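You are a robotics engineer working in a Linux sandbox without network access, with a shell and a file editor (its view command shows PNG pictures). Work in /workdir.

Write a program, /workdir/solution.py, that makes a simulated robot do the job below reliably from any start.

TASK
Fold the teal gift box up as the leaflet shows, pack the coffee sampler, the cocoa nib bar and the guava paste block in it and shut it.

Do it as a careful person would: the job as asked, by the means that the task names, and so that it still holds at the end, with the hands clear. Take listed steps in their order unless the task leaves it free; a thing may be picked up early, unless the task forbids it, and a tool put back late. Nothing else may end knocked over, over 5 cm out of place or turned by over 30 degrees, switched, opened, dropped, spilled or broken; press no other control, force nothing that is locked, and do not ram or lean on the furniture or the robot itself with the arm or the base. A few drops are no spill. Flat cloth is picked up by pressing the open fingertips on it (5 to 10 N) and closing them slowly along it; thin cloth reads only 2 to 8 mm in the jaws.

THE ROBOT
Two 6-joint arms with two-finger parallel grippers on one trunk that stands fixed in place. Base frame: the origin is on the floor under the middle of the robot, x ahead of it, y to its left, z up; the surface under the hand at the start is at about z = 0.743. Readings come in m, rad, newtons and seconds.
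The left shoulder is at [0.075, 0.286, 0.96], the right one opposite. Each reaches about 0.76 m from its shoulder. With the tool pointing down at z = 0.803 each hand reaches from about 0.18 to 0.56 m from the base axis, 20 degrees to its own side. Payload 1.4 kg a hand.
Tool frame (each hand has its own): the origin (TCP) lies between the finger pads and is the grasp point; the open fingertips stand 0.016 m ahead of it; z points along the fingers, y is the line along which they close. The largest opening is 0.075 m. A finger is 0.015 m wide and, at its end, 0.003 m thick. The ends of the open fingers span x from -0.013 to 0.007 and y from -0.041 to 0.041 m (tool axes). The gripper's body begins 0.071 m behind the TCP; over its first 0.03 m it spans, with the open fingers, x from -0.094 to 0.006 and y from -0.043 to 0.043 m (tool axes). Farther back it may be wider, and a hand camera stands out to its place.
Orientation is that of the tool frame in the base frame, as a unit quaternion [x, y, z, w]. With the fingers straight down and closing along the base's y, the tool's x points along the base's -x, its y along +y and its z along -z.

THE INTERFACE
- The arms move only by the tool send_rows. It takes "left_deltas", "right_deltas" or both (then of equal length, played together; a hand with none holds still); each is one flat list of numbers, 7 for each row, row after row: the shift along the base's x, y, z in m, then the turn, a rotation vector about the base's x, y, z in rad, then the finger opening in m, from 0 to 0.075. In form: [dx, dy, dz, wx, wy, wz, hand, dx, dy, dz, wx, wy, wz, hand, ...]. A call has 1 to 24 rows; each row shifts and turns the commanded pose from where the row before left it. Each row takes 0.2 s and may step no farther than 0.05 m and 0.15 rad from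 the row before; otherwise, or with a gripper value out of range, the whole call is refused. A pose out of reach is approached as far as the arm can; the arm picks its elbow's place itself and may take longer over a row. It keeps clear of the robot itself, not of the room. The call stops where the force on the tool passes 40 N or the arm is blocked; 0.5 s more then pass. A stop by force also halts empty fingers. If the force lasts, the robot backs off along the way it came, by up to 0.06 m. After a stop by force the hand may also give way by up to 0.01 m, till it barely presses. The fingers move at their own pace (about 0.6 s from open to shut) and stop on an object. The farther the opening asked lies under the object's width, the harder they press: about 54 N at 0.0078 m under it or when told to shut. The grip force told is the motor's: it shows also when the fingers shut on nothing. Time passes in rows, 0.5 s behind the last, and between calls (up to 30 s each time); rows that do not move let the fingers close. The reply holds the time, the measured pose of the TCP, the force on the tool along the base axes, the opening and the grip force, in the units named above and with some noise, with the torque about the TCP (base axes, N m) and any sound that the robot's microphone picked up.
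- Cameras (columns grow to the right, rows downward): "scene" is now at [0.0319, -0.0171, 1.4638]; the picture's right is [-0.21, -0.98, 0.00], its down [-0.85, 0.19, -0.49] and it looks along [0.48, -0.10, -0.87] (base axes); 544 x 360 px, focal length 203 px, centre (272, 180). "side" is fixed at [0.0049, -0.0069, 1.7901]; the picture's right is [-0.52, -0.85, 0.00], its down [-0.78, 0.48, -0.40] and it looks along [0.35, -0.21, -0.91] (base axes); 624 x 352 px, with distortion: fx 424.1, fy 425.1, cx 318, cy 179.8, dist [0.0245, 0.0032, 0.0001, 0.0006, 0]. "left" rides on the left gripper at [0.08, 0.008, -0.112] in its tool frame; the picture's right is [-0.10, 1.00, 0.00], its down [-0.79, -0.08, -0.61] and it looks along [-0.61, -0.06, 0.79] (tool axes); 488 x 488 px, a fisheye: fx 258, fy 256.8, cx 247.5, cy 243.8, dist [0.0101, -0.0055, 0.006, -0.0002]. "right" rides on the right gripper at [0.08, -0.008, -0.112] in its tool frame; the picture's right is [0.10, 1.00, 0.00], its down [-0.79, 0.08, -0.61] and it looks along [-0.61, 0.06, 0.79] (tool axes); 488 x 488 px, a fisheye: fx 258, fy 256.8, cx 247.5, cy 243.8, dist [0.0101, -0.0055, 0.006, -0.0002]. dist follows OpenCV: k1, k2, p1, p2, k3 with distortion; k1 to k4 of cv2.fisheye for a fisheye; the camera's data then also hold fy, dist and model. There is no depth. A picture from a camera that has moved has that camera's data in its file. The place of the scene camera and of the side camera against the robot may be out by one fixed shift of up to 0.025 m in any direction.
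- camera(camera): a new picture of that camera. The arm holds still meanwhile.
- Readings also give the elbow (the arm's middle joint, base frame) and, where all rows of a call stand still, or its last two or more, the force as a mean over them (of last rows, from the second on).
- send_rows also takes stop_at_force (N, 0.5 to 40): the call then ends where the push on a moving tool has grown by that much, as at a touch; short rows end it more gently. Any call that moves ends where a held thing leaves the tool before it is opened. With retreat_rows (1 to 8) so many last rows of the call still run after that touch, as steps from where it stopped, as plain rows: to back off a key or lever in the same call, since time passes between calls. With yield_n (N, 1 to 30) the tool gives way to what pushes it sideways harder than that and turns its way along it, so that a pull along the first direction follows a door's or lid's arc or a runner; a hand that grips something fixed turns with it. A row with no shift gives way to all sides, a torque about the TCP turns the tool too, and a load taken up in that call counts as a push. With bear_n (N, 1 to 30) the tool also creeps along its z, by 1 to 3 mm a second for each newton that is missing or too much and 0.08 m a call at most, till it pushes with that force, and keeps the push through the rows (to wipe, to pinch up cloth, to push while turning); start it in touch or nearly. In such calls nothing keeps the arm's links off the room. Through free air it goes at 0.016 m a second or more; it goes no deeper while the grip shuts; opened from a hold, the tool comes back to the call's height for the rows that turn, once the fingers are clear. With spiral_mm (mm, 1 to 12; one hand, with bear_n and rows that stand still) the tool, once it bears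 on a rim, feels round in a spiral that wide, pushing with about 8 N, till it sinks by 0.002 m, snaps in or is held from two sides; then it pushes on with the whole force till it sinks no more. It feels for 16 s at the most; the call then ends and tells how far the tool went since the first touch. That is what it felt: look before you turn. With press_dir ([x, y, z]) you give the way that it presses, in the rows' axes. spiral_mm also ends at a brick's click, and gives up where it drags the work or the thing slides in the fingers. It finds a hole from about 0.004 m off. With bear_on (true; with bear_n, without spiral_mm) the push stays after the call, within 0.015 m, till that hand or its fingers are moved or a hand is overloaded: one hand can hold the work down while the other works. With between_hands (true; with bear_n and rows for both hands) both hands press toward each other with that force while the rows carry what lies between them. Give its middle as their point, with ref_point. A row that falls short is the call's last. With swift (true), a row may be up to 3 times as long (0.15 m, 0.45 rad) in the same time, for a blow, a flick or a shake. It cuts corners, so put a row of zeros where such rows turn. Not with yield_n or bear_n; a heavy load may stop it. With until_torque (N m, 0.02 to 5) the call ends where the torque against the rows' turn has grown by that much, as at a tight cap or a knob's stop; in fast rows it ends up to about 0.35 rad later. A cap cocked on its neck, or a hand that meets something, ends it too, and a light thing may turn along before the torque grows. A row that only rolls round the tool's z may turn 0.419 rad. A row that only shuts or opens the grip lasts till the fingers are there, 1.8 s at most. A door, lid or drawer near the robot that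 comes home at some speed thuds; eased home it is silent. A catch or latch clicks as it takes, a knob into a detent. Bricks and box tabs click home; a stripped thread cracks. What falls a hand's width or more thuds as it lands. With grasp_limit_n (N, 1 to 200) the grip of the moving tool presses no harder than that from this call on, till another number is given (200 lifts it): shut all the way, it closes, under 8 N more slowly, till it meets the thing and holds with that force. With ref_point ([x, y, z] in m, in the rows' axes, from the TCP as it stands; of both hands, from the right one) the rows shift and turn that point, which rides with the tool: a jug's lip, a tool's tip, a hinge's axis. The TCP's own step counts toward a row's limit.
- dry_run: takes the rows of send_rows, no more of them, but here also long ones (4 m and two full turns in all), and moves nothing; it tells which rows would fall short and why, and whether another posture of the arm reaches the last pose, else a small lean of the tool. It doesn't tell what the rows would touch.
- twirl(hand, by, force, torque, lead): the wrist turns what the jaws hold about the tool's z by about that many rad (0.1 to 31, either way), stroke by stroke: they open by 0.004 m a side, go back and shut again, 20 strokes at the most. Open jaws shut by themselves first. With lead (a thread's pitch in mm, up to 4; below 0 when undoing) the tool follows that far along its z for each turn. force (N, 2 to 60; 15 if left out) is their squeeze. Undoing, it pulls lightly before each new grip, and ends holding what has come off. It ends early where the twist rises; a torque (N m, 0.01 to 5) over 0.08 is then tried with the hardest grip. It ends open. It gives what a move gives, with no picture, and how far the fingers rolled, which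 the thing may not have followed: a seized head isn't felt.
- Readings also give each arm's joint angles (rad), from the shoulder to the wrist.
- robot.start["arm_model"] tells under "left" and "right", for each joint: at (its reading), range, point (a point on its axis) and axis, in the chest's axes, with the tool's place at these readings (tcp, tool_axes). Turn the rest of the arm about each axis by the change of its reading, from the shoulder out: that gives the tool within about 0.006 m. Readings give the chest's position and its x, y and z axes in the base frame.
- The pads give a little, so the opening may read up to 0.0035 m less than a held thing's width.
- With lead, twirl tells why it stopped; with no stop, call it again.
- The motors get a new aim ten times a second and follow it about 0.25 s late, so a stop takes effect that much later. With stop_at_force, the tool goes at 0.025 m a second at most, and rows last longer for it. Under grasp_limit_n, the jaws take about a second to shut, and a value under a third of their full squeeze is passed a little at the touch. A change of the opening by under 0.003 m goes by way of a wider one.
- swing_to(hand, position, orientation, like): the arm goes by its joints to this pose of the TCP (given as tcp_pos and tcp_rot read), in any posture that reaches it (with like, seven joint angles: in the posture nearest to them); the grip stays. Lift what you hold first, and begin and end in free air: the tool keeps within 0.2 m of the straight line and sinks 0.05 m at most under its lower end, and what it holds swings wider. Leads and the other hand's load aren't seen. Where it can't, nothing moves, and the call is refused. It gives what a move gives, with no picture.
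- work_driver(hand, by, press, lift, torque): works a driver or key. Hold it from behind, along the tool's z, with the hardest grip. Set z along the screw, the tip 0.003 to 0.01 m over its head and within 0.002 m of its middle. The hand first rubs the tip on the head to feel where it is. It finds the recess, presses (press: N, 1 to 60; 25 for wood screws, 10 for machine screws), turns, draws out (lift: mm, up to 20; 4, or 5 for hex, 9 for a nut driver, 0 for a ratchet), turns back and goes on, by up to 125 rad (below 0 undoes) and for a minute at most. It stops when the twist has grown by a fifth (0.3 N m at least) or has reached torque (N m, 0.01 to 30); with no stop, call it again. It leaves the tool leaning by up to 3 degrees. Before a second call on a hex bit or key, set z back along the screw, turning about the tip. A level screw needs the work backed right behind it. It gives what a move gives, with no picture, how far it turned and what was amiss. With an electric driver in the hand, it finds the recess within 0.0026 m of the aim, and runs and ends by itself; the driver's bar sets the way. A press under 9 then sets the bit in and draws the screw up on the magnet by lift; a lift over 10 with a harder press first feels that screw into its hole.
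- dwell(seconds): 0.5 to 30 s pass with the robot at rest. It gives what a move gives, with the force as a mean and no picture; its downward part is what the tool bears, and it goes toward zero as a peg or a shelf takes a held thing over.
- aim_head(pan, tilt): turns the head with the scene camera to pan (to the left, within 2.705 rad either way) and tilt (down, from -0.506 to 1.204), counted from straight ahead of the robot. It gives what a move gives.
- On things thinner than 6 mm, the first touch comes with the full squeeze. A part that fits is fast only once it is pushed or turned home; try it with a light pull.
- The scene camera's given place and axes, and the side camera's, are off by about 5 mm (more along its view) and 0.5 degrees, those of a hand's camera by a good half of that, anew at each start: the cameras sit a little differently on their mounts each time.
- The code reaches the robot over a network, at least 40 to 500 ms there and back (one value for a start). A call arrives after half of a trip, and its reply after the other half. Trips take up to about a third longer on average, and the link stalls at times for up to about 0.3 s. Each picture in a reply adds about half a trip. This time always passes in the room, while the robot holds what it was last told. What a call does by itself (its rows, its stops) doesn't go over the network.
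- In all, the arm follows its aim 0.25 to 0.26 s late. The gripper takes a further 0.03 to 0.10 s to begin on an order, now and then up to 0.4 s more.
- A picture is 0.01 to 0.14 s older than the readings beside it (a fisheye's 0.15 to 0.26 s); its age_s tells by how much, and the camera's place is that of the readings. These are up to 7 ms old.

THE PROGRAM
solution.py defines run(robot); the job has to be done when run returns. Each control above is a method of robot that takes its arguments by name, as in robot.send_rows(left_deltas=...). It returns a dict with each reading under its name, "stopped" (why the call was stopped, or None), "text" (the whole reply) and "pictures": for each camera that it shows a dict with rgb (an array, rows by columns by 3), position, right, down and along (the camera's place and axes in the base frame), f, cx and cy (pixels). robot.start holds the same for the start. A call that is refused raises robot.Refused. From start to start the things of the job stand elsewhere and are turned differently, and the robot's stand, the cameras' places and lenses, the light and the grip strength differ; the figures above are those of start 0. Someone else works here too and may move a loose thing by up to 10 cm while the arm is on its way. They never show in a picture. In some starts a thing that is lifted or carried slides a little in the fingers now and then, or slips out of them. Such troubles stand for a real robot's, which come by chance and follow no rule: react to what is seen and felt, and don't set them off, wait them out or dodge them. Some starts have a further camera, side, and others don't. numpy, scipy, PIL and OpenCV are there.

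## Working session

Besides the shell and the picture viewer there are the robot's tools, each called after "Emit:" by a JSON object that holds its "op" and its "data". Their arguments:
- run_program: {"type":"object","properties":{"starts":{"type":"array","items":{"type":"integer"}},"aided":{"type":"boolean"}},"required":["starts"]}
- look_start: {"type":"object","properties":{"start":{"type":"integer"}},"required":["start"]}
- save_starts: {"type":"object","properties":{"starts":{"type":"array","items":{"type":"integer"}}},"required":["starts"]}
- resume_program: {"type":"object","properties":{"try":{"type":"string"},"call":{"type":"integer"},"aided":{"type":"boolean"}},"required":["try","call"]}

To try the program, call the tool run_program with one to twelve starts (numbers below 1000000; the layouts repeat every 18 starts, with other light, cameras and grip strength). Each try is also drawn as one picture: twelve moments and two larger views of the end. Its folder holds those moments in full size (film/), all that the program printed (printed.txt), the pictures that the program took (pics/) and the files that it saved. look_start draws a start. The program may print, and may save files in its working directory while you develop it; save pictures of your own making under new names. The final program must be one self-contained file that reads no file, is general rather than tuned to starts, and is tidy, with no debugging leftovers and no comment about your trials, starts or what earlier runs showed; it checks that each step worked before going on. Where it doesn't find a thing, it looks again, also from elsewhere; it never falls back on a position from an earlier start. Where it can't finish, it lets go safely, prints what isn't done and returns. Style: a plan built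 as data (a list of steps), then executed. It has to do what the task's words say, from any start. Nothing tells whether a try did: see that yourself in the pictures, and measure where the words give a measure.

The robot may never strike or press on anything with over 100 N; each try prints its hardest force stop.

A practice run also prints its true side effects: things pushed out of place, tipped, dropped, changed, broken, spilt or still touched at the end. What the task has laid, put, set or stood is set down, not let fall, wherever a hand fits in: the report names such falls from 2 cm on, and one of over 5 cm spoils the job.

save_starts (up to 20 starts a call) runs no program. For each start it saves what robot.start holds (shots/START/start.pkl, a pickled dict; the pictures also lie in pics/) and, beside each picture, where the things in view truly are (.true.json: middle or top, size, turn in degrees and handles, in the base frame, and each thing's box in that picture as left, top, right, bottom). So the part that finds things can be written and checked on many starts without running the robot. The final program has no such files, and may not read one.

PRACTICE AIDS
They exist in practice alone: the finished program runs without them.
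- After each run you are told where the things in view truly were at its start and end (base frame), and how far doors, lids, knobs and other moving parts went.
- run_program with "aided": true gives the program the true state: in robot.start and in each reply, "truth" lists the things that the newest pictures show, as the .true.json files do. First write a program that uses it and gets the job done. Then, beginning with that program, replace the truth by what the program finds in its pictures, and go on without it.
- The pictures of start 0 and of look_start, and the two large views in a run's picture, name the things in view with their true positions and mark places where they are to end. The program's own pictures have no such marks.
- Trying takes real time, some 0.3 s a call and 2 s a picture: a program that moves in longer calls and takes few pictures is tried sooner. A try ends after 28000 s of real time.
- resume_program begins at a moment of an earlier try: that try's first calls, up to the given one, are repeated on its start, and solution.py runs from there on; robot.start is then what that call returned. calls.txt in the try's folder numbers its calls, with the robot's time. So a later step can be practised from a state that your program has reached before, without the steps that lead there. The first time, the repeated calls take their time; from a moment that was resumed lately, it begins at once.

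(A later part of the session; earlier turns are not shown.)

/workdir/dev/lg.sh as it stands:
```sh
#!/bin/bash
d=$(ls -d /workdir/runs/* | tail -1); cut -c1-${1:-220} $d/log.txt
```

```bash
cd /workdir/dev; cat s2.py s3.py e24.py
```

```text
def ramp(x, xs, **lists):
    return {key: np.interp(x, xs, ys) for key, ys in lists.items()}

def holder(job, hand, X, Y, force, lean=40, nod=0):
    def at(Z, press=0, floor=3):
        return job.way(hand, X + max(Z, 0) * 0.3, Y - max(Z, 0) * sin(nod), Z, lean=lean, roll=90, nod=nod, floor=floor, push=(0, 0, -press))
    return [at(110), at(20)], [at(-9, 0, -1), at(-9, 0, -1), at(0, force)], [at(0), at(30), at(110)]

EAR_TILTS = {1: dict(lean=[50, 50, 50, 49, 47, 40, 30, 30], nod=[8, 8, 15, 14, 20, 30, 30, 30], roll=[0, 10, 55, 78, 80, 80, 80, 80]),
             -1: dict(lean=[30, 33, 46, 48, 48, 48, 46, 40], nod=[32, 32, 22, 12, 3, 0, 0, -8], roll=[80, 80, 80, 80, 80, 75, 62, 60])}
def ear(job, hand, end, top=152):
    name = f"{hand} {'front' if end < 0 else 'back'} ear"
    def how(a): return ramp(a, [0, 25, 55, 80, 100, 115, 130, 145], **EAR_TILTS[end])
    def at(a, r=44, h=None, force=None, off=6):
        h = h or np.interp(a, [0, 75, 150], [17, 30, 13])
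        return job.behind(hand, name, (95 + r, end * (61.5 + h)), {name: a}, np.clip(a / 45, 0, 9) if force is None else force, off, **how(a))
    job.go(hand, job.way(hand, 220, end * 60, 100, **how(0)), at(-15, 85, 25, 0, 9), at(-18, h=20, force=0, off=9))
    for a in (30, 60, 90, 120, 136, top):
        job.go(hand, at(a - 15), at(a), step=10); rep(job, f'{end}:{a}', hand)
    job.arms.wait(10)
    job.go(hand, at(130, h=16), at(110, h=18), at(90, h=20, force=0), at(72, h=22, force=0), job.way(hand, 190, end * 15, 80, **how(72)), step=12); rep(job, 'rest', hand)

def both_ears(job, hand):
    def at(X, gap, Z=14, force=0):
        return job.way(hand, X, 0, Z, lean=42, roll=90, nod=4, gap=gap, push=(-force, 0, 0))
    job.go(hand, at(190, 60, 70), at(155, 60, 22))
    for X, gap in ((125, 56), (110, 40), (95, 32), (75, 40), (62, 56), (58, 75)):
        job.go(hand, at(X, gap, force=2), at(X, gap, force=2), step=10); rep(job, f'X{X}', hand)
    job.arms.settle(hand); job.arms.wait(10)
    job.go(hand, at(58, 40), at(58, 10), at(58, 10, 30), at(70, 10, 75), at(150, 10, 100), step=10); rep(job, 'rest2', hand)

def ears(job, hand):
    come, press, leave = holder(job, OTHER[hand], 45, 0, 12, lean=32, nod=10)
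    job.go(OTHER[hand], *come); job.go(OTHER[hand], *press, step=10)
    ear(job, hand, 1); ear(job, hand, -1)
    job.go(OTHER[hand], *leave)

def roll(job, hand, pause=None):
    come, press, leave = holder(job, OTHER[hand], 45, 0, 12, lean=32)
    T = range(8)
    def at(t, spot=212, force=None, off=4):
        outer, bend = np.interp(t, T, [0, 25, 55, 85, 90, 90, 90, 90]), np.interp(t, T, [0, 32, 50, 70, 100, 130, 155, 175])
        folds = {f'{hand} outer': outer, f'{hand} top': bend / 2, f'{hand} inner': bend / 2}
        how = ramp(t, T, nod=[12, 20, 25, 25, 25, 25, 25, 25], lean=[56, 50, 32, 12, 3, 0, 0, 0], gap=[0, 0, 0, 0, 62, 52, 34, 18], force=[0, 1, 1.5, 2, 2.5, 2, 1, 0])
        if force is not None: how['force'] = force
        return job.behind(hand, f'{hand} inner', (spot, -5), folds, off=off, finger=-1, floor=5, **how)
    job.arms.move({hand: [at(0, 255, off=-90), at(0, 250, off=-20)], OTHER[hand]: come}); job.go(OTHER[hand], *press, step=10)
    job.go(hand, at(0, 245, off=-3), at(0, off=-3), step=10); rep(job, 'under', hand, -1)
    for t in range(1, 8):
        job.go(hand, at(t - 0.5), at(t), step=10); rep(job, f'roll{t}', hand, -1)
        if pause: pause(t)
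    w = job.way(hand, 94.5, -5, 22, nod=25, grip=0)
    job.go(hand, w, w, w, grasp_limit_n=200); rep(job, 'click', hand, -1)
    job.go(hand, *[w._replace(grip=30)] * 3, job.way(hand, 94.5, -40, 100, nod=25, grip=30)); rep(job, 'rest', hand, -1)
    job.go(OTHER[hand], *leave)

def drag(job, goal, press=10):
    """Both hands press on the flat blank and slide it to a new place."""
    start = job.sight.place.copy(); change = np.r_[goal[:2] - start[:2], wrap(goal[2] - start[2])]
    def spot(hand, t):
        return start[:2] + 1.15 * change[:2] * t + rot_z(change[2] * (t - 0.5))[:2, :2] @ [0, -SIDE[hand] * 100]
    def at(hand, t, Z, force=0, pull=0, floor=0):
        x, y = spot(hand, t); along = spot(hand, t + 0.01) - (x, y); along /= np.linalg.norm(along)
        way = job.way(hand, 0, 0, Z, nod=np.interp(x, [450, 600], [0, 30]), lean=8, place=(x, y, -90), floor=floor)
        return way._replace(push=np.r_[along * force * pull, -force])
    job.arms.move({h: [at(h, 0, 90), at(h, 0, 12)] for h in HANDS}, step=45)
    job.arms.move({h: [at(h, 0, -1, floor=-9), at(h, 0, 3, press)] for h in HANDS}, step=10)
    job.arms.move({h: [at(h, t, 3, press, 0.35) for t in np.linspace(0, 1, 5)] for h in HANDS}, step=12); job.arms.settle(*HANDS, within=4); rep(job, 'slid', 'right')
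    job.arms.move({h: [at(h, 1, 3, press)] for h in HANDS})
    for h in HANDS: job.arms.trim[h][:] = 0
    job.arms.move({h: [at(h, 1, 6), at(h, 1, 20), at(h, 1, 90)] for h in HANDS})
    job.sight.place[:] = start + change


def pinch(job, hand, X, Y, axis, sign, most, length, now, hold=9, meanwhile=None, low=-3.2, **how):
    span, press = 7 + length * cos(now), np.interp(now, [4, 18], [20, 12])
    def at(Z, press=0, tilt=low, gap=75, grip=None):
        return job.way(hand, X, Y, Z, gap=gap, grip=grip, push=(0, 0, -press), floor=-9, **{axis: sign * tilt}, **how)
    rise = next(n for n in range(most, 0, -2) if job.arms.reaches(hand, at(3, 0, n, span), 0.1))
    job.go(hand, at(90), at(25))
    job.go(hand, at(9), step=10); job.arms.settle(hand)
    job.go(hand, at(-1), at(-1), at(3, press), step=10); rep(job, 'land', hand, how['finger'])
    grip = span - 15
    job.go(hand, *[at(3, press, low, span, grip)] * 4, grasp_limit_n=15); gap = job.arms.opening(hand); rep(job, f'shut {grip:.0f}', hand, how['finger'])
    job.go(hand, at(3, press, 8, gap, grip), at(3, 10, rise, gap - 3, grip), step=10 if now > 8 else 30); rep(job, f'risen {rise}', hand, how['finger'])
    if now > 22 and sign < 0:
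        gap, grip = grip - 8, grip - 12; job.go(hand, *[at(3, 10, rise, gap, grip)] * 2); rep(job, 'more', hand, how['finger'])
    if meanwhile: meanwhile(now + rise - 8)
    else: job.arms.wait(hold)
    low = rise if meanwhile else max(rise - 0.4 * (now + rise) - 2, 0); out = at(3, 0, low); out = out._replace(p=out.p - out.R[:, 2] * 30 + [0, 0, 25])
    job.go(hand, at(3, 10, low, gap, grip), step=10)
    job.go(hand, at(3, 10, low, (gap + 75) / 2), *[at(3, 10, low)] * 2, at(4, 0, low), out, at(80, 0, low * 0.4)); rep(job, 'rest', hand, how['finger'])
    job.arms.trim[hand][:] = 0

def leave(job, hand):
    way = job.arms.way[hand]; job.go(hand, way._replace(p=way.p + [0, 0, 70]), job.way(hand, 260, -30, 170, gap=75), step=40)

def front_wall(job, top=149):
    hand = 'left'; near = np.array([332, 0, -90]); far = np.array([400, 0, -90])
    def at(a, gap=0, r=35, out=0, press=0, place=None):
        return job.way(hand, 55 + max(r - 60, 0) * 0.3, -61.5 - r * cos(a) - out * sin(a), 1.5 + r * sin(a) - out * cos(a), lean=42, roll=90, nod=90 - a, grip=gap, push=(0, 0, -press), place=place)
    a0 = min(job.sight.folds['front'] + 30, 88)
    job.go(hand, at(90, 75, 120, 25), at(a0, 75, 85, 12), at(a0, 75, 42, 12), step=20); job.arms.settle(hand); rep(job, 'in', hand)
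    job.go(hand, at(a0, 50, 42, 12), at(a0, 25, 40, 6), at(a0, 0, 36), at(a0, 0, 36), grasp_limit_n=200); rep(job, 'grip', hand)
    job.go(hand, at(90, r=46), at(90, r=46, place=near), step=15); job.sight.place[:] = near; job.arms.settle(hand); rep(job, '90', hand)
    job.go(hand, at(90, r=32), at(90, r=32), step=5); rep(job, 'down', hand); r = np.clip(job.tip(hand)[2] - 1, 30, 46); job.arms.trim[hand][:] = 0
    job.go(hand, *[at(a, r=r, press=(a - 90) / 8) for a in (105, 120, 135, top)]); rep(job, 'over', hand)
    job.arms.wait(10)
    job.go(hand, *[at(a, r=r) for a in (135, 120, 105, 88)]); rep(job, 'back', hand)
    job.go(hand, *[at(88, 45, r)] * 3, at(88, 45, 110)); rep(job, 'rest', hand)

def back_wall(job, top=148):
    over = np.array([410, 0, -90]); start = np.clip(job.sight.folds['back'] + 28, 62, 88)
    def grip(hand, angle, gap=0, back=0, press=0, out=0, place=None, up=0):
        r = 43 + up + max(back - 50, 0) * 0.5
        return job.way(hand, 133 + back, 61.5 + r * cos(angle) + out * sin(angle), 1.5 + r * sin(angle) - out * cos(angle) + np.interp(angle, [70, 90], [0, 1]),
                       lean=52, roll=90, nod=angle - 90, grip=gap, push=(0, 0, -press), place=place)
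    def both(*specs, **k): job.arms.move({h: [grip(h, *s) if type(s) is tuple else grip(h, **s) for s in specs] for h in HANDS}, **k)
    def take(angle):
        job.go('left', grip('left', angle, 75, 45), grip('left', angle, 75), step=15); rep(job, 'in', 'left')
        job.go('left', *[grip('left', angle)] * 2, grasp_limit_n=200); rep(job, 'grip', 'left')
    job.go('left', job.way('left', 220, -20, 150, lean=40, roll=90, gap=75), grip('left', 80, 75, 100))
    pinch(job, 'right', 118, 53.5, 'nod', 1, 52, 62, job.sight.folds['back'], meanwhile=take, roll=90, finger=-1); rep(job, 'let go', 'left')
    job.arms.move({'left': [grip('left', 88)], 'right': [job.way('right', 220, 20, 130, lean=30, roll=90, gap=75), grip('right', 88, 75, 100)]}); rep(job, '88', 'left')
    job.go('right', grip('right', 88, 75), step=15)
    job.go('right', *[grip('right', 88)] * 2, grasp_limit_n=200); rep(job, 'both', 'right')
    job.go('left', *[grip('left', 88, 25)] * 3, *[grip('left', 88)] * 4); rep(job, 'regrip', 'left')
    both(dict(angle=88, up=3), dict(angle=88, up=3, place=over), step=15); job.sight.place[:] = over; rep(job, 'moved', 'right')
    both(*[(a, 0, 0, (a - 88) / 30) for a in (105, 120, 135, top)]); rep(job, 'over', 'right')
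    job.arms.wait(10)
    both((130,), (115,), (100,), (86,)); rep(job, 'back', 'right')
    both(*[(86, 50)] * 3, (86, 50, 70)); rep(job, 'rest', 'right')
def away(j, hand): j.go(hand, j.way(hand, 260, -30, 170, gap=75), step=45)
def backp(j, rest, most):
    for k in range(4):
        a = j.sight.folds['back']
        if a > rest: break
        pinch(j, 'right', 118, 53.5, 'nod', 1, int(min(56, most - a)), 62, a, roll=90, finger=-1); cheat(j)
    leave(j, 'right')
def b1(j):
    away(j, 'left'); backp(j, 30, 78); look(j, 'b1'); save(j, 'b1')
    drag(j, np.array([370, 0, -90])); look(j, 'out'); save(j, 'out')
def f1(j):
    for k in range(5):
        a = j.sight.folds['front']
        if a > 42: break
        pinch(j, 'left', 62, -54.5, 'nod', -1, 44, 64, a, roll=90, finger=1); cheat(j)
    leave(j, 'left'); look(j, 'f1'); save(j, 'f1')
def f2(j): front_wall(j); look(j, 'fw'); save(j, 'fw')
def b2(j): backp(j, 42, 78); look(j, 'b2'); save(j, 'b2')
def b3(j): back_wall(j); look(j, 'bw'); save(j, 'bw')
def ears2(j):
    for h in ('right', 'left'):
        ears(j, h); look(j, 'ears' + h[0]); save(j, 'ears' + h[0])
def rolls(j):
    for h in ('right', 'left'):
        roll(j, h); look(j, 'roll' + h[0]); save(j, 'roll' + h[0])
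def main(j):
    j.sight.folds.update(front=85, back=80); ears2(j); rolls(j)
```

```bash
cd /workdir/dev; ./lg.sh 200; ls ../runs | tail -5; ls ../runs/044*
```

```text
203 1:30 r[136  52  26] g0 F[ 2  6 -3] box[414  -3 -90] BW=80 FW=84 LFE=-5 RBE=30 RIW=16 RLW=-10
204 1:60 r[121  30  34] g0 F[ 1  6 -1] box[414  -3 -90] BW=80 FW=84 LFE=-5 RBE=58 RFE=-5 RIW=16 RLW=-10
205 1:90 r[95 23 40] g0 F[ 1  5 -2] box[414  -3 -90] BW=80 FW=84 LFE=-5 RBE=92 RFE=-5 RIW=16 RLW=-10
206 1:120 r[69 33 39] g0 F[ 0  5 -3] box[414  -3 -90] BW=78 FW=84 LFE=-5 RBE=127 RFE=-5 RLW=-10
207 1:136 r[59 44 38] g0 F[ 4 -5  2] box[414  -3 -90] BW=74 FW=84 LFE=-5 RBE=145 RFE=-5 RLW=-10
208 1:152 r[52 55 35] g0 F[ 5 -6  4] box[414  -3 -90] BW=71 FW=84 LFE=-5 RBE=160 RLW=-10
210 rest r[189  15  81] g0 F[-1  2 -4] box[414  -3 -90] BW=70 FW=84 LFE=-5 RBE=96 RFE=-5 RIW=16
212 -1:30 r[136 -52  22] g0 F[ 0 -6  2] box[414  -3 -90] BW=70 FW=85 LFE=-5 RBE=96 RFE=14 RIW=16
213 -1:60 r[120 -31  32] g0 F[ 1 -6  0] box[414  -3 -90] BW=70 FW=87 LFE=-5 RBE=96 RFE=54 RIW=16
214 -1:90 r[ 98 -24  33] g0 F[ 1 -6  1] box[414  -3 -90] BW=70 FW=87 LFE=-5 RBE=96 RFE=90 RIW=16
215 -1:120 r[ 72 -27  27] g0 F[ 3 -5  2] box[414  -3 -90] BW=70 FW=80 LFE=-5 RBE=96 RFE=125 RIW=16
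216 -1:136 r[ 62 -37  24] g0 F[ 4 -6  2] box[414  -3 -90] BW=70 FW=78 LFE=-5 RBE=96 RFE=146 RIW=16
217 -1:152 r[ 55 -51  19] g0 F[ 3 -5  2] box[414  -3 -90] BW=70 FW=76 LFE=-5 LIW=17 RBE=96 RFE=172
219 rest r[189 -15  80] g0 F[-3 -2 -3] box[414  -3 -90] BW=70 FW=76 LFE=-5 RBE=96 RFE=103 RIW=16
225 look earsr  box[414  -3 -90] LFE=-5 LIW=17 RFE=103 RIW=16 RLW=-10
== state earsr at call 225 t=598
229 1:30 l[136  50  23] g0 F[-2 10 -5] box[411  -3 -91] BW=70 FW=76 LBE=27 LIW=17 RBE=96 RFE=110
230 1:60 l[119  30  32] g0 F[-1  5 -2] box[410  -3 -91] BW=71 FW=76 LBE=57 LFE=-5 LIW=17 RBE=96 RFE=110
231 1:90 l[95 21 37] g0 F[-1  5 -1] box[410  -3 -91] BW=71 FW=76 LBE=90 LFE=-5 LIW=17 RBE=96 RFE=110
232 1:120 l[69 30 35] g0 F[ 0  3 -2] box[410  -3 -91] BW=70 FW=76 LBE=125 LFE=-5 RBE=96 RFE=110
233 1:136 l[58 41 34] g0 F[0 1 0] box[410  -3 -91] BW=66 FW=76 LBE=145 LFE=-5 RBE=96 RFE=110
234 1:152 l[52 51 29] g0 F[-5 -7  3] box[410  -3 -91] BW=66 FW=76 LBE=161 RBE=96 RFE=110
236 rest l[189  15  78] g0 F[ 1 -1 -3] box[410  -3 -91] BW=66 FW=76 LBE=97 LFE=-5 LIW=17 RBE=96 RFE=110
238 -1:30 l[135 -54  20] g0 F[ 0 -4  1] box[411  -3 -91] BW=66 FW=77 LBE=97 LFE=20 LIW=17 RBE=96 RFE=111
239 -1:60 l[120 -29  31] g0 F[ 0 -4  1] box[411  -3 -91] BW=66 FW=78 LBE=97 LFE=60 LIW=17 RBE=96 RFE=112
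240 -1:90 l[ 96 -24  33] g0 F[-3 -7  3] box[411  -3 -91] BW=66 FW=78 LBE=97 LFE=89 LIW=17 RBE=96 RFE=112
241 -1:120 l[ 71 -29  26] g0 F[-2  1  1] box[411  -3 -91] BW=66 FW=78 LBE=97 LFE=122 LIW=17 RBE=96 RFE=112
242 -1:136 l[ 61 -39  22] g0 F[-2 -5  3] box[411  -3 -91] BW=66 FW=78 LBE=97 LFE=141 LIW=17 RBE=96 RFE=112
243 -1:152 l[ 55 -53  17] g0 F[-3 -6  3] box[411  -3 -91] BW=66 FW=78 LBE=97 LFE=167 LIW=17 RBE=96 RFE=112
245 rest l[190 -16  78] g0 F[ 1  2 -4] box[411  -3 -91] BW=66 FW=78 LBE=97 LFE=100 LIW=17 RBE=96 RFE=112
251 look earsl  box[409  -3 -92] LBE=97 LFE=100 LIW=17 RFE=103 RIW=16 RLW=-10
== state earsl at call 251 t=680
254 under r[213  -6   9] g0 F[ 3 -2  0] box[408  -3 -92] BW=66 FW=76 LBE=97 LFE=102 LIW=17 RFE=103 RIW=20 RWT=2
255 roll1 r[188  -4  67] g0 F[ 3  3 -3] box[408  -3 -92] BW=66 FW=76 LBE=97 LFE=102 RBE=96 RFE=103 RIW=29 ROW=22 RWT=7
256 roll2 r[129  -5 104] g0 F[ 3 -3 -3] box[408  -3 -92] BW=66 FW=76 LBE=97 LFE=102 RBE=96 RFE=103 RIW=30 ROW=58 RWT=8
257 roll3 r[67 -7 93] g0 F[ 5 -4  2] box[408  -3 -92] BW=66 FW=76 LBE=97 LFE=102 RBE=102 RFE=113 RIW=35 ROW=95 RWT=11
258 roll4 r[49 -6 71] g62 F[ 3 -3  4] box[408  -3 -92] BW=65 FW=75 LBE=97 LFE=100 RBE=111 RFE=128 RIW=54 ROW=98 RWT=35
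259 roll5 r[52 -5 65] g52 F[ 4 -6 13] box[408  -3 -92] BW=65 FW=74 LBE=97 LFE=100 RBE=108 RFE=124 RIW=75 ROW=97 RWT=25
260 roll6 r[54 -5 64] g36 F[-1 -5 21] box[408  -3 -91] BW=65 FW=74 LBE=97 LFE=100 RBE=108 RFE=122 RIW=82 ROW=97 RWT=19
261 roll7 r[59 -4 65] g31 F[ 3 -7 24] box[409  -3 -91] BW=65 FW=73 LBE=97 LFE=100 RBE=106 RFE=117 RIW=99 ROW=97 RWT=3
262 click r[60 -4 64] g30 F[ 4 -8 27] box[409  -3 -91] BW=65 FW=73 LBE=97 LFE=100 RBE=106 RFE=116 RIW=101 ROW=97
263 rest r[ 78 -35 104] g30 F[-2  3 -2] box[408  -3 -92] BW=65 FW=73 LBE=97 LFE=100 RBE=95 RFE=103 RIW=63 ROW=67 RWT=15
269 look rollr  box[408   1 -93] LBE=97 LFE=100 LIW=17 RFE=103 RIW=54 RLW=-10 ROW=54 RWT=14
== state rollr at call 269 t=718
  !270 t=723 the right forearm leant on something, up to 4 N
272 under l[212  -6   5] g0 F[-4  4 -3] box[411  -2 -92] BW=85 FW=85 LIW=17 lid=-4 RBE=148 RFE=103 RIW=87 ROW=84 RWT=21
273 roll1 l[187  -6  64] g0 F[-2  0 -2] box[410  -3 -92] BW=86 FW=85 LIW=31 LOW=19 LWT=7 lid=-5 RBE=148 RFE=103 RIW=87 ROW=84 RWT=21
274 roll2 l[123  -8 103] g0 F[-1  4 -2] box[416 -44 -88] BW=81 FW=85 LBE=96 LFE=100 LIW=18 LOW=11 RBE=96 RFE=103 ROW=56
275 roll3 l[ 62 -11  88] g0 F[-2 -4  0] box[416 -44 -88] BW=81 FW=85 LBE=96 LFE=100 LIW=18 LOW=11 RBE=96 RFE=103 ROW=56
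276 roll4 l[ 59 -15  58] g62 F[1 4 1] box[416 -44 -88] BW=81 FW=85 LBE=96 LFE=100 LIW=18 LOW=11 RBE=96 RFE=103 ROW=56
277 roll5 l[ 70 -16  35] g52 F[-2  0  2] box[416 -44 -88] BW=81 FW=85 LBE=96 LFE=100 LIW=18 LOW=11 RBE=96 RFE=103 RIW=64 ROW=56
278 roll6 l[75 -9 28] g34 F[1 0 3] box[416 -44 -88] BW=81 FW=85 LBE=96 LFE=100 LIW=18 LOW=11 RBE=96 RFE=103 RIW=64 ROW=56
279 roll7 l[83 -7 23] g17 F[ 0 -2  2] box[416 -44 -88] BW=81 FW=85 LBE=96 LFE=100 LIW=18 LOW=11 RBE=96 RFE=103 RIW=64 ROW=56
280 click l[94 -6 20] g0 F[1 1 2] box[416 -44 -88] BW=81 FW=85 LBE=96 LFE=100 LIW=18 LOW=11 RBE=96 RFE=103 RIW=64 ROW=56
281 rest l[ 77 -40  98] g30 F[ 0  2 -3] box[416 -44 -88] BW=81 FW=85 LBE=96 LFE=100 LIW=18 LOW=10 RBE=96 RFE=103 RIW=64 ROW=56
287 look rolll  box[416 -44 -88] LBE=96 LFE=100 LIW=18 LOW=10 RFE=103 RIW=54 RLW=-10 ROW=54 RWT=14
== state rolll at call 287 t=756
end t= 756.3
040_start4
041_start4
042_start4
043_start4
044_start4
calls.txt
film
film.png
log.txt
pics
printed.txt
shot001_earsr_left.pkl
shot002_earsr_right.pkl
shot003_earsr_scene.pkl
shot004_earsl_left.pkl
shot005_earsl_right.pkl
shot006_earsl_scene.pkl
shot007_rollr_left.pkl
shot008_rollr_right.pkl
shot009_rollr_scene.pkl
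shot010_rolll_left.pkl
shot011_rolll_right.pkl
shot012_rolll_scene.pkl
solution.py
state_earsl.pkl
state_earsr.pkl
state_rolll.pkl
state_rollr.pkl
```

```bash
cd /workdir/dev; cat rep.py; cat stub.py; cat v.py; cat s1.py | head -60
```

```text
"""My own rough physics stand-in (from measured sizes), for designing moves."""
import mujoco,sys,pickle,glob,os,io,traceback
SRC=''.join(open(f).read() for f in sorted(glob.glob('/workdir/src/[a-e]_*.py')))
exec(SRC)
np.set_printoptions(precision=1,suppress=True,linewidth=200)
from scipy.spatial import ConvexHull
S=lambda v:' '.join(f'{x:.6g}' for x in np.ravel(v))
def panels():
    P=[('base',None,(0,0),None,[(-96.6,-60),(96.6,-60),(96.6,60),(-96.6,60)])]
    R=lambda x0,x1,y0,y1:[(x0,y0),(x1,y0),(x1,y1),(x0,y1)]
    P+=[('front wall','base',(0,-61.5),(-1,0,0),R(-93.5,93.5,-125.3,-63)),('back wall','base',(0,61.5),(1,0,0),R(-93.5,93.5,63,125.1)),
        ('lid','back wall',(0,126.6),(1,0,0),R(-85.7,85.7,128.1,244.6)),('tuck flap','lid',(0,246.1),(1,0,0),[(-81,247.6),(81,247.6),(81,286),(72,301.5),(63,304),(-63,304),(-72,301.5),(-81,286)])]
    for s,n in((1,'right'),(-1,'left')):
        M=lambda p:[(s*x,y) for x,y in p]; ax=(0,-s,0)
        for t,w in((-1,'front'),(1,'back')): P.append((f'{n} {w} ear',w+' wall',(s*95,0),ax,M([(x,t*y) for x,y in[(96.5,64),(147,64),(150,67),(150,107.5),(126,122),(96.5,124)]])))
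        P+=[(n+' outer wall','base',(s*98.1,0),ax,M(R(99.6,161.7,-62.5,62.5))),(n+' wall top',n+' outer wall',(s*163.2,0),ax,M(R(164.7,168.5,-58.7,58.7))),
            (n+' inner wall',n+' wall top',(s*170,0),ax,M([(171.5,-58.7),(230,-56),(230,56),(171.5,58.7)])),
            (n+' lid wing','lid',(s*87.2,0),ax,M([(88.7,128.5),(99,131.5),(110,137.5),(120,147),(128,157),(141,179),(141,219),(88.7,238)]))]
    return P
PAN=panels(); SEC=[(0,-9,4,2),(28,-36,5,6.5),(45,-60,5,14),(58,-92,6,21),(80,-92,6,24)]
GOODS={'coffee sampler':(46,85,20),'cocoa nib bar':(40,88,16),'guava paste block':(42,70,17)}
def build(place,goods,mu):
    meshes=[]; verts={}
    def mesh(name,v,attr): v=np.array(v,float)/1e3; meshes.append(f'<mesh name="{name}" vertex="{S(v)}"/>'); return f'<geom name="{name}" type="mesh" mesh="{name}" {attr}/>'
    def panel(name):
        _,par,o,ax,poly=next(p for p in PAN if p[0]==name); po=next((p[2] for p in PAN if p[0]==par),None)
        g=mesh(name,[(x-o[0],y-o[1],z) for x,y in poly for z in(-1.5,1.5)],'density="160" contype="1" conaffinity="1"'); kids=''.join(panel(p[0]) for p in PAN if p[1]==name)
        if par is None: return f'<body name="base" pos="{place[0]/1e3} {place[1]/1e3} 0.7445" euler="0 0 {np.radians(place[2])}"><freejoint/>{g}{kids}</body>'
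        L=np.ptp(np.array(poly)@np.abs(ax[:2])); k=0.4*L/190*(.6 if 'inner' in name else 1.3 if 'top' in name else 1); hi=2.1 if 'top' in name or 'inner' in name else 3.05
        return f'<body name="{name}" pos="{(o[0]-po[0])/1e3} {(o[1]-po[1])/1e3} 0"><joint name="{name}" axis="{S(ax)}" stiffness="{k}" damping="{k*.03}" armature="2e-5" range="-1.7 {hi}"/>{g}{kids}</body>'
    def arm(h):
        q0=np.array([0,0,np.pi/2,0,np.pi/2,0]); p,R,P,A=forward(h,q0); x=''; prev=np.zeros(3)
        for i in range(6):
            kp=STIFFNESS[i]/1e3; x+=f'<body name="{h}{i}" pos="{S((P[i]-prev)/1e3)}"><inertial pos="0 0 0" mass="{[1,1,1,.4,.3,.3][i]}" diaginertia=".002 .002 .002"/><joint name="{h}{i}" axis="{S(A[i])}" stiffness="{kp}" damping="{kp*.07}" frictionloss="{kp*STICTION[i]}" solreffriction=".004 1" solimpfriction=".99 .999 .001" armature="{.03 if i<3 else .003}"/>'; prev=P[i]
            if i in(3,4): x+=f'<geom name="{h[0]}wrist{i}" type="sphere" size=".04" contype="1" conaffinity="1"/>'
        a='contype="1" conaffinity="1" mass=".03"'; x+=f'<body name="{h}" pos="{S((p-prev)/1e3)}" quat="{S(np.roll(Rotation.from_matrix(R).as_quat(),1))}">'
        bx=lambda n,x0,x1,y0,y1,h0,h1:mesh(h[0]+n,[(X,Y,16-H) for X in(x0,x1) for Y in(y0,y1) for H in(h0,h1)],a); c=-8*SIDE[h]
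        x+=bx('palm',-94,6,-43,43,84,117)+bx('motor',-74,-14,-30,30,117,160)+bx('cam',66,106,c-17,c+17,116,156)+bx('stalk',-14,70,c-8,c+8,135,152)
        for s in(1,-1):
            x+=f'<body name="{h}f{s}"><joint name="{h}f{s}" type="slide" axis="0 {s} 0" range="-.001 .0376" damping="150" armature="1"/>'
            for i in range(4): x+=mesh(f'{h[0]}F{"+" if s*-SIDE[h]>0 else "-"}{i}',[(X,s*Y,16-H) for H,x0,x1,t in SEC[i:i+2] for X in(x0,x1) for Y in(0,t)],a+f' friction="{mu[1]}"')
            x+='</body>'
        return x+'</body>'*7
    body=panel('base')+arm('left')+arm('right')
    for n,(x,y,a) in goods.items(): body+=f'<body name="{n}" pos="{x/1e3} {y/1e3} {.743+GOODS[n][2]/2e3}" euler="0 0 {np.radians(a)}"><freejoint/><geom name="{n}" type="box" size="{S(np.array(GOODS[n])/2e3)}" mass=".05"/></body>'
    eq=''.join(f'<joint joint1="{h}f1" joint2="{h}f-1" solref=".004 1"/>' for h in HANDS); ex=''.join(f'<exclude body1="{h}f1" body2="{h}f-1"/><exclude body1="{h}" body2="{h}4"/><exclude body1="{h}" body2="{h}3"/><exclude body1="{h}3" body2="{h}4"/><exclude body1="{h} outer wall" body2="{h} inner wall"/>' for h in HANDS)
    return f'''<mujoco><compiler angle="radian"/><option timestep="0.001" integrator="implicitfast" cone="elliptic" impratio="10"/><default><geom friction="{mu[0]}" solref=".003 1" solimp=".99 .999 .0005"/></default><asset>{''.join(meshes)}</asset>
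<worldbody><geom name="table" type="plane" size="1 1 .1" pos="0 0 .743" friction="{mu[2]}"/><geom name="platform" type="box" size=".15 .5 .008" pos="0 0 .885"/>{body}</worldbody><equality>{eq}</equality><contact>{ex}</contact></mujoco>'''
short=lambda n:''.join(w[0] for w in n.split()).upper() if ' ' in n else n
class Sim:
    Refused=RuntimeError
    def __init__(s,place=(350,0,-90),folds={},goods={},seed=None,mu=(.5,.75,.35),err=1.):
        s.m=m=mujoco.MjModel.from_xml_string(build(place,goods,mu)); s.d=d=mujoco.MjData(m); s.goods=goods
        s.cr=[p[0] for p in PAN[1:]]; s.ci=np.array([m.joint(n).qposadr[0] for n in s.cr]); s.cmd={}; s.lim=dict(left=54.,right=54.); s.g={}; s.hits={}; s.frames=[]; s.lock=set(); s.off={}
        s.q0=np.array([0,0,np.pi/2,0,np.pi/2,0]); s.qi={h:m.joint(h+'0').qposadr[0]+np.arange(6) for h in HANDS}; s.vi={h:m.joint(h+'0').dofadr[0]+np.arange(6) for h in HANDS}
        for n,a in folds.items(): i=s.ci[[short(c) for c in s.cr].index(n)]; d.qpos[i]=m.qpos_spring[i]=np.radians(a)
        rng=np.random.default_rng(seed)
        for h in HANDS:
            s.cmd[h]=(np.array([300,-290.*SIDE[h],960]),DOWN); q=inverse(h,*s.cmd[h])[0]; d.qpos[s.qi[h]]=m.qpos_spring[s.qi[h]]=q-s.q0; s.g[h]=75
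            for f in(1,-1): d.joint(f'{h}f{f}').qpos=.0375
            s.off[h]=np.zeros(6) if seed is None else rng.normal(size=6)*[.003,.002,.002,.004,.004,.008]*err
        s.gj={h:[m.joint(f'{h}f{f}') for f in(1,-1)] for h in HANDS}; s.armv=np.concatenate([np.r_[s.vi[h],[j.dofadr[0] for j in s.gj[h]]] for h in HANDS]); s.names=[m.geom(i).name for i in range(m.ngeom)]
        s.aim={h:d.qpos[s.qi[h]].copy() for h in HANDS}; mujoco.mj_forward(m,d); s.tick(10); s.start=s.reply()
    def force(s,h):
        q=s.d.qpos[s.qi[h]]; p,R,P,A=forward(h,q+s.q0); J=np.vstack([np.cross(A,p-P).T/1e3,A.T]); return -np.linalg.lstsq(J.T,STIFFNESS/1e3*(s.m.qpos_spring[s.qi[h]]-q-.07*s.d.qvel[s.vi[h]]),rcond=.01)[0]
    def tick(s,n):
        m,d=s.m,s.d; f=np.zeros(6)
        for _ in range(n):
            d.qfrc_applied[s.armv]=d.qfrc_bias[s.armv]
            for h in HANDS:
                m.qpos_spring[s.qi[h]]+=(s.aim[h]-m.qpos_spring[s.qi[h]])*.07; g=sum(d.qpos[j.qposadr[0]] for j in s.gj[h])*1e3; e=s.g[h]-g-(8 if s.g[h]<.5 else 0)
                for j in s.gj[h]: d.qfrc_applied[j.dofadr[0]]+=np.clip(e*(3 if abs(e)<2 else 6.9),-s.lim[h],20)
            th=d.qpos[s.ci]; st=m.qpos_spring[s.ci]; y=.24; tgt=np.where(th>y,.57*(th-y),-9); slow=np.where(th>y,.6*(th-.045),-9)
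            st=np.maximum(st,tgt); st+=np.maximum(slow-st,0)*.01/3; st=np.minimum(st,th+.2)
            for h in HANDS:
                i=[s.cr.index(f'{h} {n}') for n in('outer wall','wall top','inner wall')]
                if h in s.lock or th[i].min()>1.3 and th[i].sum()>4.6: s.lock.add(h); st[i]=np.pi/2; m.jnt_stiffness[[m.joint(s.cr[k]).id for k in i]]=5
            m.qpos_spring[s.ci]=st; mujoco.mj_step(m,d,10)
            if _%5==0:
                for k,(a,b) in enumerate(d.contact.geom):
                    a,b=s.names[a],s.names[b]; hand=lambda n:n[0] in'lr' and ' ' not in n and n!='lid'
                    if hand(b): a,b=b,a
                    if hand(a): mujoco.mj_contactForce(m,d,k,f); key=(a[:3] if a[1]=='F' and a[3] in'01' else a)+':'+short(b); s.hits[key]=max(s.hits.get(key,0),f[0])
    def reply(s,stopped=None):
        d=s.d; r=dict(time=d.time,stopped=stopped,text=stopped or'',pictures={})
        for h in HANDS:
            p,R=forward(h,d.qpos[s.qi[h]]+s.q0-s.off[h])[:2]; F=s.force(h); r.update({h+'_tcp_pos':p/1e3,h+'_tcp_rot':Rotation.from_matrix(R).as_quat(),h+'_force':F[:3],h+'_torque':F[3:],h+'_grip_width':sum(d.qpos[j.qposadr[0]] for j in s.gj[h]),h+'_grip_force':0})
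        T=[]
        for n in['base',*s.goods]: b=d.body(n); R=b.xmat.reshape(3,3); T.append(dict(name='teal gift box' if n=='base' else n,centre=b.xpos.round(4),yaw=round(np.degrees(np.arctan2(R[1,0],R[0,0])),1),tilt=int(np.degrees(np.arccos(min(1,R[2,2]))))))
        r['truth']=T+[dict(name='teal gift box '+n,now=np.degrees(d.qpos[i])) for n,i in zip(s.cr,s.ci)]; return r
    def send_rows(s,grasp_limit_n=None,**k):
        D={h:np.reshape(k[h+'_deltas'],(-1,7)) for h in HANDS if h+'_deltas' in k}; s.tick(10)
        for i in range(len(next(iter(D.values())))):
            for t in range(2):
                for h,r in D.items():
                    if grasp_limit_n: s.lim[h]=min(54,grasp_limit_n*.8)
                    p,R=s.cmd[h]; s.cmd[h]=(p+r[i,:3]*500,turn(r[i,3:6]/2)@R); s.aim[h]=inverse(h,*s.cmd[h])[0]-s.q0+s.off[h]; s.g[h]=r[i,6]*1e3
                s.tick(10)
            if any(np.linalg.norm(s.force(h)[:3])>40 for h in HANDS):
                for h in HANDS: s.aim[h]=s.d.qpos[s.qi[h]].copy(); s.cmd[h]=forward(h,s.aim[h]+s.q0-s.off[h])[:2]
                s.tick(50); return s.reply(f'force stop in row {i}')
            if len(D[h])<3 and i==len(D[h])-1 and any(abs(s.g[h]-sum(s.d.qpos[j.qposadr[0]] for j in s.gj[h])*1e3)>3 for h in D): s.tick(80)
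        s.tick(50); return s.reply()
    def dwell(s,seconds):
        s.tick(50); th=s.d.qpos[s.ci]; st=s.m.qpos_spring[s.ci]; s.m.qpos_spring[s.ci]=st+np.maximum(np.where(th>.24,.6*(th-.045),-9)-st,0)*(1-np.exp(-seconds/3)); s.tick(30); s.d.time+=seconds; return s.reply()
    def camera(s,camera): return {'pictures':{camera:None}}
    def aim_head(s,**k): return s.reply()
    def draw(s,tag,views=((-60,25),)):
        m,d=s.m,s.d; c=d.body('base').xpos+[0,0,.07]; out=[]
        for az,el in views:
            V=rot_x(el-90)@rot_z(90+az); im=np.full((300,380,3),235,np.uint8); Z=np.full((300,380),-9.)
            for g in range(2,m.ngeom):
                if m.geom_type[g]==7: i=m.geom_dataid[g]; v=m.mesh_vert[m.mesh_vertadr[i]:][:m.mesh_vertnum[i]]
                elif m.geom_type[g]==6: v=np.array([[a,b,e] for a in(-1,1) for b in(-1,1) for e in(-1,1)])*m.geom_size[g]
                else: continue
                v=(v@d.geom_xmat[g].reshape(3,3).T+d.geom_xpos[g]-c)@V.T; H=ConvexHull(v); n=s.names[g]; col=np.array((200,190,60) if n in s.cr+['base'] else (60,60,220) if n in s.goods else (120,120,120) if n[0]=='r' else (110,150,190))
                for t,e in zip(H.simplices,H.equations):
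                    if e[2]<.02: continue
                    k=np.zeros((300,380),np.uint8); cv2.fillConvexPoly(k,np.int32(v[t,:2]*[850,-850]+[190,160]),1); y,x=np.nonzero(k); z=np.minimum(-(e[0]*(x-190)/850-e[1]*(y-160)/850+e[3])/e[2],v[t,2].max()); ok=z>Z[y,x]
                    Z[y[ok],x[ok]]=z[ok]; im[y[ok],x[ok]]=col*(.65+.35*e[:3]@[.4,.7,.6])
            im[(np.abs(cv2.Laplacian(Z,-1))>.012)]=30; cv2.putText(im,str(tag),(3,14),0,.5,(0,0,0)); s.frames.append(im)
DBG=open('/workdir/dev/dbg.py').read(); exec(DBG); _rep=rep; QUIET=False; DRAW=(); VIEWS=((-60,25),)
def log(*a):
    if not QUIET: print(*a)
def rep(j,tag='',hand=None,finger=0):
    s=j.robot.rb; _rep(j,tag,hand,finger)
    if s.hits: log('       ',*[f'{k}={v:.0f}' for k,v in s.hits.items() if v>.3]); s.hits={}
    if str(tag) in DRAW: s.draw(tag,VIEWS)
def snap(*a): pass
def save(*a): pass
def start(**k):
    j=begin(Sim(**k)); j.sight.state[:]=0; j.gauge=np.zeros(3); cheat(j)
    for h in HANDS: j.arms.restart(h,75)
    return j
def show(j,cols=4):
    F=j.robot.rb.frames
    if F: F+=[F[0]*0]*(-len(F)%cols); cv2.imwrite('/workdir/pics/a.png',np.vstack([np.hstack(F[i:i+cols]) for i in range(0,len(F),cols)]))
def setq(j,folds=None,**ways):
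    s=j.robot.rb; m,d=s.m,s.d; mg=9
    if folds is not None:
        d.qpos[s.ci]=0
        for n,a in folds.items(): d.qpos[s.ci[[short(c) for c in s.cr].index(n)]]=np.radians(a)
    for h,w in ways.items():
        q,k=inverse(h,w.p,w.R); mg=min(mg,k); d.qpos[s.qi[h]]=q-s.q0
        for f in(1,-1): d.joint(f'{h}f{f}').qpos=w.grip/2e3
    mujoco.mj_kinematics(m,d); return mg
def clr(j,h,skip=(),other=False):
    s=j.robot.rb; m,d=s.m,s.d; N=s.names; hand=lambda n:n[0] in'lr' and ' ' not in n and n!='lid'; out=[]
    A=[i for i,n in enumerate(N) if hand(n) and n[0]==h[0]]; B=[i for i,n in enumerate(N) if not hand(n) or other and n[0]!=h[0]]
    for a in A:
        for b in B:
            if b>0 and np.linalg.norm(d.geom_xpos[a]-d.geom_xpos[b])>m.geom_rbound[a]+m.geom_rbound[b]+.03: continue
            key=N[a][1:]+':'+short(N[b])
            v=mujoco.mj_geomDistance(m,d,a,b,.04,None)*1e3
            if N[a][1]=='F' and N[a][3]=='0' and (short(N[b]) in skip or b==0) and v>-1: continue
            out.append((round(v,1),key))
    return sorted(out)
SHORT={'front':'FW','back':'BW','lid':'lid','tuck':'TF',**{f'{h} {a}':h[0].upper()+b for h in HANDS for a,b in(('front ear','FE'),('back ear','BE'),('wing','LW'),('outer','OW'),('top','WT'),('inner','IW'))}}
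def dp(j,hand,steps,wayf,foldf,skip,leans,nods,rolls,cap=14,smooth=.04,others={},most=99):
    import itertools
    G=np.array(list(itertools.product(leans,nods,rolls)),float); Rs=Rotation.from_matrix([j.way(hand,0,0,0,lean=a,nod=b,roll=c).R for a,b,c in G]).as_quat(); D=np.degrees(2*np.arccos(np.clip(np.abs(Rs@Rs.T),0,1)))
    def one(a,g):
        mg=setq(j,{SHORT[k]:v for k,v in {**j.sight.folds,**foldf(a)}.items()},**others,**{hand:wayf(a,lean=g[0],nod=g[1],roll=g[2])})
        return mg,([x for x in clr(j,hand,skip,bool(others)) if x[0]!=0]+[(40,'')] if mg>.1 else [(-30,'ik')])
    cost=0; back=[]
    for a in steps:
        c=np.array([(cap-min(cap,cl[0][0],mg*50))**2/cap for mg,cl in(one(a,g) for g in G)])
        T=np.add(cost,np.zeros(len(G)))[:,None]+smooth*D**2/30+(D>most)*99; back.append(T.argmin(0)); cost=T.min(0)+c
    k=cost.argmin(); out=[]
    for b in back[::-1]: out.append(G[k]); k=b[k]
    for a,g in zip(steps,out[::-1]): mg,cl=one(a,g); print(a,'lean,nod,roll',g,round(mg,2),cl[:3])
def attempt(j,f,*a,**k):
    try: f(j,*a,**k)
    except Trouble as e: log('TROUBLE',e,traceback.format_exc().count('\n') and traceback.extract_tb(sys.exc_info()[2])[1].lineno); rep(j,'trouble')
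if __name__=='__main__': exec(sys.stdin.read())
import sys,pickle,json,glob,os,runpy,numpy as np
from scipy.spatial.transform import Rotation as Rot
s=int(sys.argv[1]); st=pickle.load(open(f'/workdir/shots/{s}/start.pkl','rb'))
th={}
for f in glob.glob(f'/workdir/shots/{s}/pics/*.true.json'):
    for t in json.load(open(f))['things']: th.setdefault(t['name'],t)
st['truth']=list(th.values())
class R:
    Refused=RuntimeError
    start=st
    def __init__(s): s.r=dict(st); s.r['text']=''
    def send_rows(s,**k):
        s.r=dict(s.r)
        for h in('left','right'):
            if h+'_deltas' in k:
                D=np.reshape(k[h+'_deltas'],(-1,7)); p=np.array(s.r[h+'_tcp_pos']); q=Rot.from_quat(s.r[h+'_tcp_rot'])
                assert len(D)<=24
                for d in D:
                    assert np.linalg.norm(d[:3])<=.05 and np.linalg.norm(d[3:6])<=.15,d
                    p=p+d[:3]; q=Rot.from_rotvec(d[3:6])*q
                s.r[h+'_tcp_pos']=list(p); s.r[h+'_tcp_rot']=list(q.as_quat()); s.r['time']+=.2*len(D)+.7
        return s.r
    def camera(s,camera): return {'pictures':{camera:st['pictures'][camera]}}
    def dwell(s,seconds): return s.r
    def aim_head(s,**k): return s.r
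    def dry_run(s,**k): return {'text':''}
os.makedirs('/tmp/stub',exist_ok=True); os.chdir('/tmp/stub'); r=R()
runpy.run_path(sys.argv[2] if len(sys.argv)>2 else '/workdir/solution.py')['run'](r); print('ok',r.r['time'])
import sys,glob,pickle,cv2,numpy as np
def lastrun(): return sorted(glob.glob('/workdir/runs/*'),key=lambda p:int(p.split('/')[-1].split('_')[0]))[-1]
def mont(ims,cols,w=None):
    H=max(i.shape[0] for i in ims);W=max(i.shape[1] for i in ims)
    ims=[cv2.copyMakeBorder(i,0,H-i.shape[0],0,W-i.shape[1],0) for i in ims]
    while len(ims)%cols: ims.append(np.zeros_like(ims[0]))
    return np.vstack([np.hstack(ims[i:i+cols]) for i in range(0,len(ims),cols)])
if __name__=='__main__':
    d=lastrun() if sys.argv[1]=='-' else glob.glob('/workdir/runs/'+sys.argv[1]+'*')[0]
    fs=sorted(glob.glob(d+'/shot*.pkl')); cols=int(sys.argv[2]); sc=float(sys.argv[3])
    sel=sys.argv[4:]
    if sel:
        out=[]
        for a in sel:
            if a[0].isdigit():
                lo,hi=(a.split('-')+[a])[:2]; out+=[f for f in fs if int(lo)<=int(f.split('shot')[-1][:3])<=int(hi)]
            else: out+=[f for f in fs if a in f.split('/')[-1]]
        fs=out
    ims=[]
    for f in fs:
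        r=pickle.load(open(f,'rb')); n,c=list(r['pictures'].items())[0]; im=c['rgb']
        if n in('left','right'): im=im[:400]
        im=(255*(im/255.)**0.8).astype(np.uint8)
        k=sc*488/im.shape[1]
        im=cv2.resize(im,None,fx=k,fy=k,interpolation=cv2.INTER_CUBIC if k>1 else cv2.INTER_AREA)
        cv2.putText(im,f.split('/')[-1][4:-4],(3,14),0,0.5,(255,255,0),1); ims.append(im)
    cv2.imwrite('/workdir/pics/a.png',mont(ims,cols)[...,::-1])

def ear_pinch(job, end, left):
    """Raises a wall by its right ear, gripped by the edges. Returns the way out."""
    def pinch(Z, press=0, nod=-4, gap=75, grip=75):
        return job.way('right', 118, end * 53.5, Z, roll=90, nod=end * nod, finger=-end, gap=gap, grip=grip, push=(0, 0, -press), floor=-9)
    rise = next(n for n in range(50, 0, -2) if job.arms.reaches('right', pinch(3, 0, n, 62), 0.15)); log('rise', rise)
    job.arms.move({'right': [pinch(90), pinch(20)], 'left': [left]})
    job.go('right', pinch(9), step=10); job.arms.settle('right')
    job.go('right', pinch(0), pinch(0), pinch(3, 22), step=10); rep(job, 'land', 'right', -end)
    job.go('right', *[pinch(3, 22, -4, 70, 0)] * 2, grasp_limit_n=15); rep(job, 'shut', 'right', -end)
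    job.go('right', pinch(3, 20, 10, 66, 0), pinch(3, 11, 30, 62, 0), pinch(3, 8, rise, 62, 0)); rep(job, 'risen', 'right', -end)
    return rise, [pinch(4, 4, rise, 62), pinch(6, 0, rise), job.way('right', 135, end * 25, 40 + 30 * (end > 0), roll=90, nod=end * (rise - 15), finger=-end, gap=75), job.way('right', 230, 0, 130, roll=90, lean=20, gap=75)]

def front_wall(job, top=149):
    hand = 'left'; place = np.array([job.sight.place[0], 0, -90]); near = np.array([min(place[0], 330), 0, -90])
    def at(a, gap=0, r=35, out=0, press=0, place=None):
        return job.way(hand, 55 + max(r - 60, 0) * 0.3, -61.5 - r * cos(a) - out * sin(a), 1.5 + r * sin(a) - out * cos(a), lean=42, roll=90, nod=90 - a, grip=gap, push=(0, 0, -press), place=place)
    a0 = np.interp(place[0], [300, 330, 365], [80, 72, 63])
    rise, leave = ear_pinch(job, -1, at(90, 75, 110, 25)); out = np.clip(64 * sin(a0 - rise) - 16, 0, 20)
    job.go(hand, at(a0 + 5, 75, 80, out + 10), at(a0, 75, 35, out), step=20); job.arms.settle(hand); rep(job, 'in', hand)
    job.go(hand, at(a0, 50, 35, out), at(a0, 25, 35, out * 0.6), at(a0, 0, 35), at(a0, 0, 35), grasp_limit_n=200); rep(job, 'grip', hand)
    job.go('right', *leave); rep(job, 'let go', hand)
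    job.go(hand, at(90, r=46), at(90, r=46, place=near), step=15); job.sight.place[:] = near; job.arms.settle(hand); rep(job, '90', hand)
    job.go(hand, at(90, r=32), at(90, r=32), step=5); rep(job, 'down', hand); r = np.clip(job.tip(hand)[2] - 1, 30, 46); job.arms.trim[hand][:] = 0
    job.go(hand, *[at(a, r=r, press=(a - 90) / 30) for a in (105, 120, 135, top)]); rep(job, 'over', hand)
    job.arms.wait(10)
    job.go(hand, *[at(a, r=r) for a in (135, 120, 105, 88)]); rep(job, 'back', hand)
    job.go(hand, at(88, r=r + 7), at(88, r=r + 7, place=place), step=15); job.sight.place[:] = place; job.arms.settle(hand); job.go(hand, at(88, r=r)); rep(job, 'placed', hand)
    job.go(hand, *[at(88, 45, r)] * 3, at(88, 45, 110)); rep(job, 'rest', hand)

def back_wall(job, top=149):
    over = np.array([400, 0, -90]); start = 62
    def grip(hand, angle, gap=0, back=0, press=0, out=0, place=None, up=0):
        r = 43 + up + max(back - 50, 0) * 0.5
        return job.way(hand, 133 + back, 61.5 + r * cos(angle) + out * sin(angle), 1.5 + r * sin(angle) - out * cos(angle) + np.interp(angle, [70, 90], [0, 1]),
                       lean=52, roll=90, nod=angle - 90, grip=gap, push=(0, 0, -press), place=place)
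    job.go('left', job.way('left', 200, -20, 150, lean=40, roll=90, gap=75))
    rise, leave = ear_pinch(job, 1, grip('left', start + 10, 75, 110))
    job.go('left', grip('left', start, 75, 45), grip('left', start, 75), step=15); rep(job, 'in', 'left')
    job.go('left', *[grip('left', start)] * 2, grasp_limit_n=200); rep(job, 'grip', 'left')
    job.go('right', *leave); rep(job, 'let go', 'left')
    job.arms.move({'left': [grip('left', 88)], 'right': [grip('right', 88, 75, 110)]}); rep(job, '88', 'left')
    job.go('right', grip('right', 88, 75), step=15)
    job.go('right', *[grip('right', 88)] * 2, grasp_limit_n=200); rep(job, 'both', 'right'); save(job, 'both')
    job.go('left', *[grip('left', 88, 25)] * 3); job.go('left', *[grip('left', 88)] * 2); rep(job, 'regrip', 'left')
    job.arms.move({h: [grip(h, 88, up=3), grip(h, 88, up=3, place=over)] for h in HANDS}, step=15); job.sight.place[:] = over; rep(job, 'moved', 'right')
    job.arms.move({h: [grip(h, a, press=(a - 88) / 30) for a in (105, 120, 135, top)] for h in HANDS}); rep(job, 'over', 'right')
    job.arms.wait(10)
    job.arms.move({h: [grip(h, b) for b in (130, 115, 100, 86)] for h in HANDS}); rep(job, 'back', 'right')
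    job.arms.move({h: [grip(h, 86, 50)] * 3 + [grip(h, 86, 50, 70)] for h in HANDS}); rep(job, 'rest', 'right')
```

```bash
cd /workdir/dev; python3 v.py 044 3 1.0 4-9
```

```text
(no output)
```

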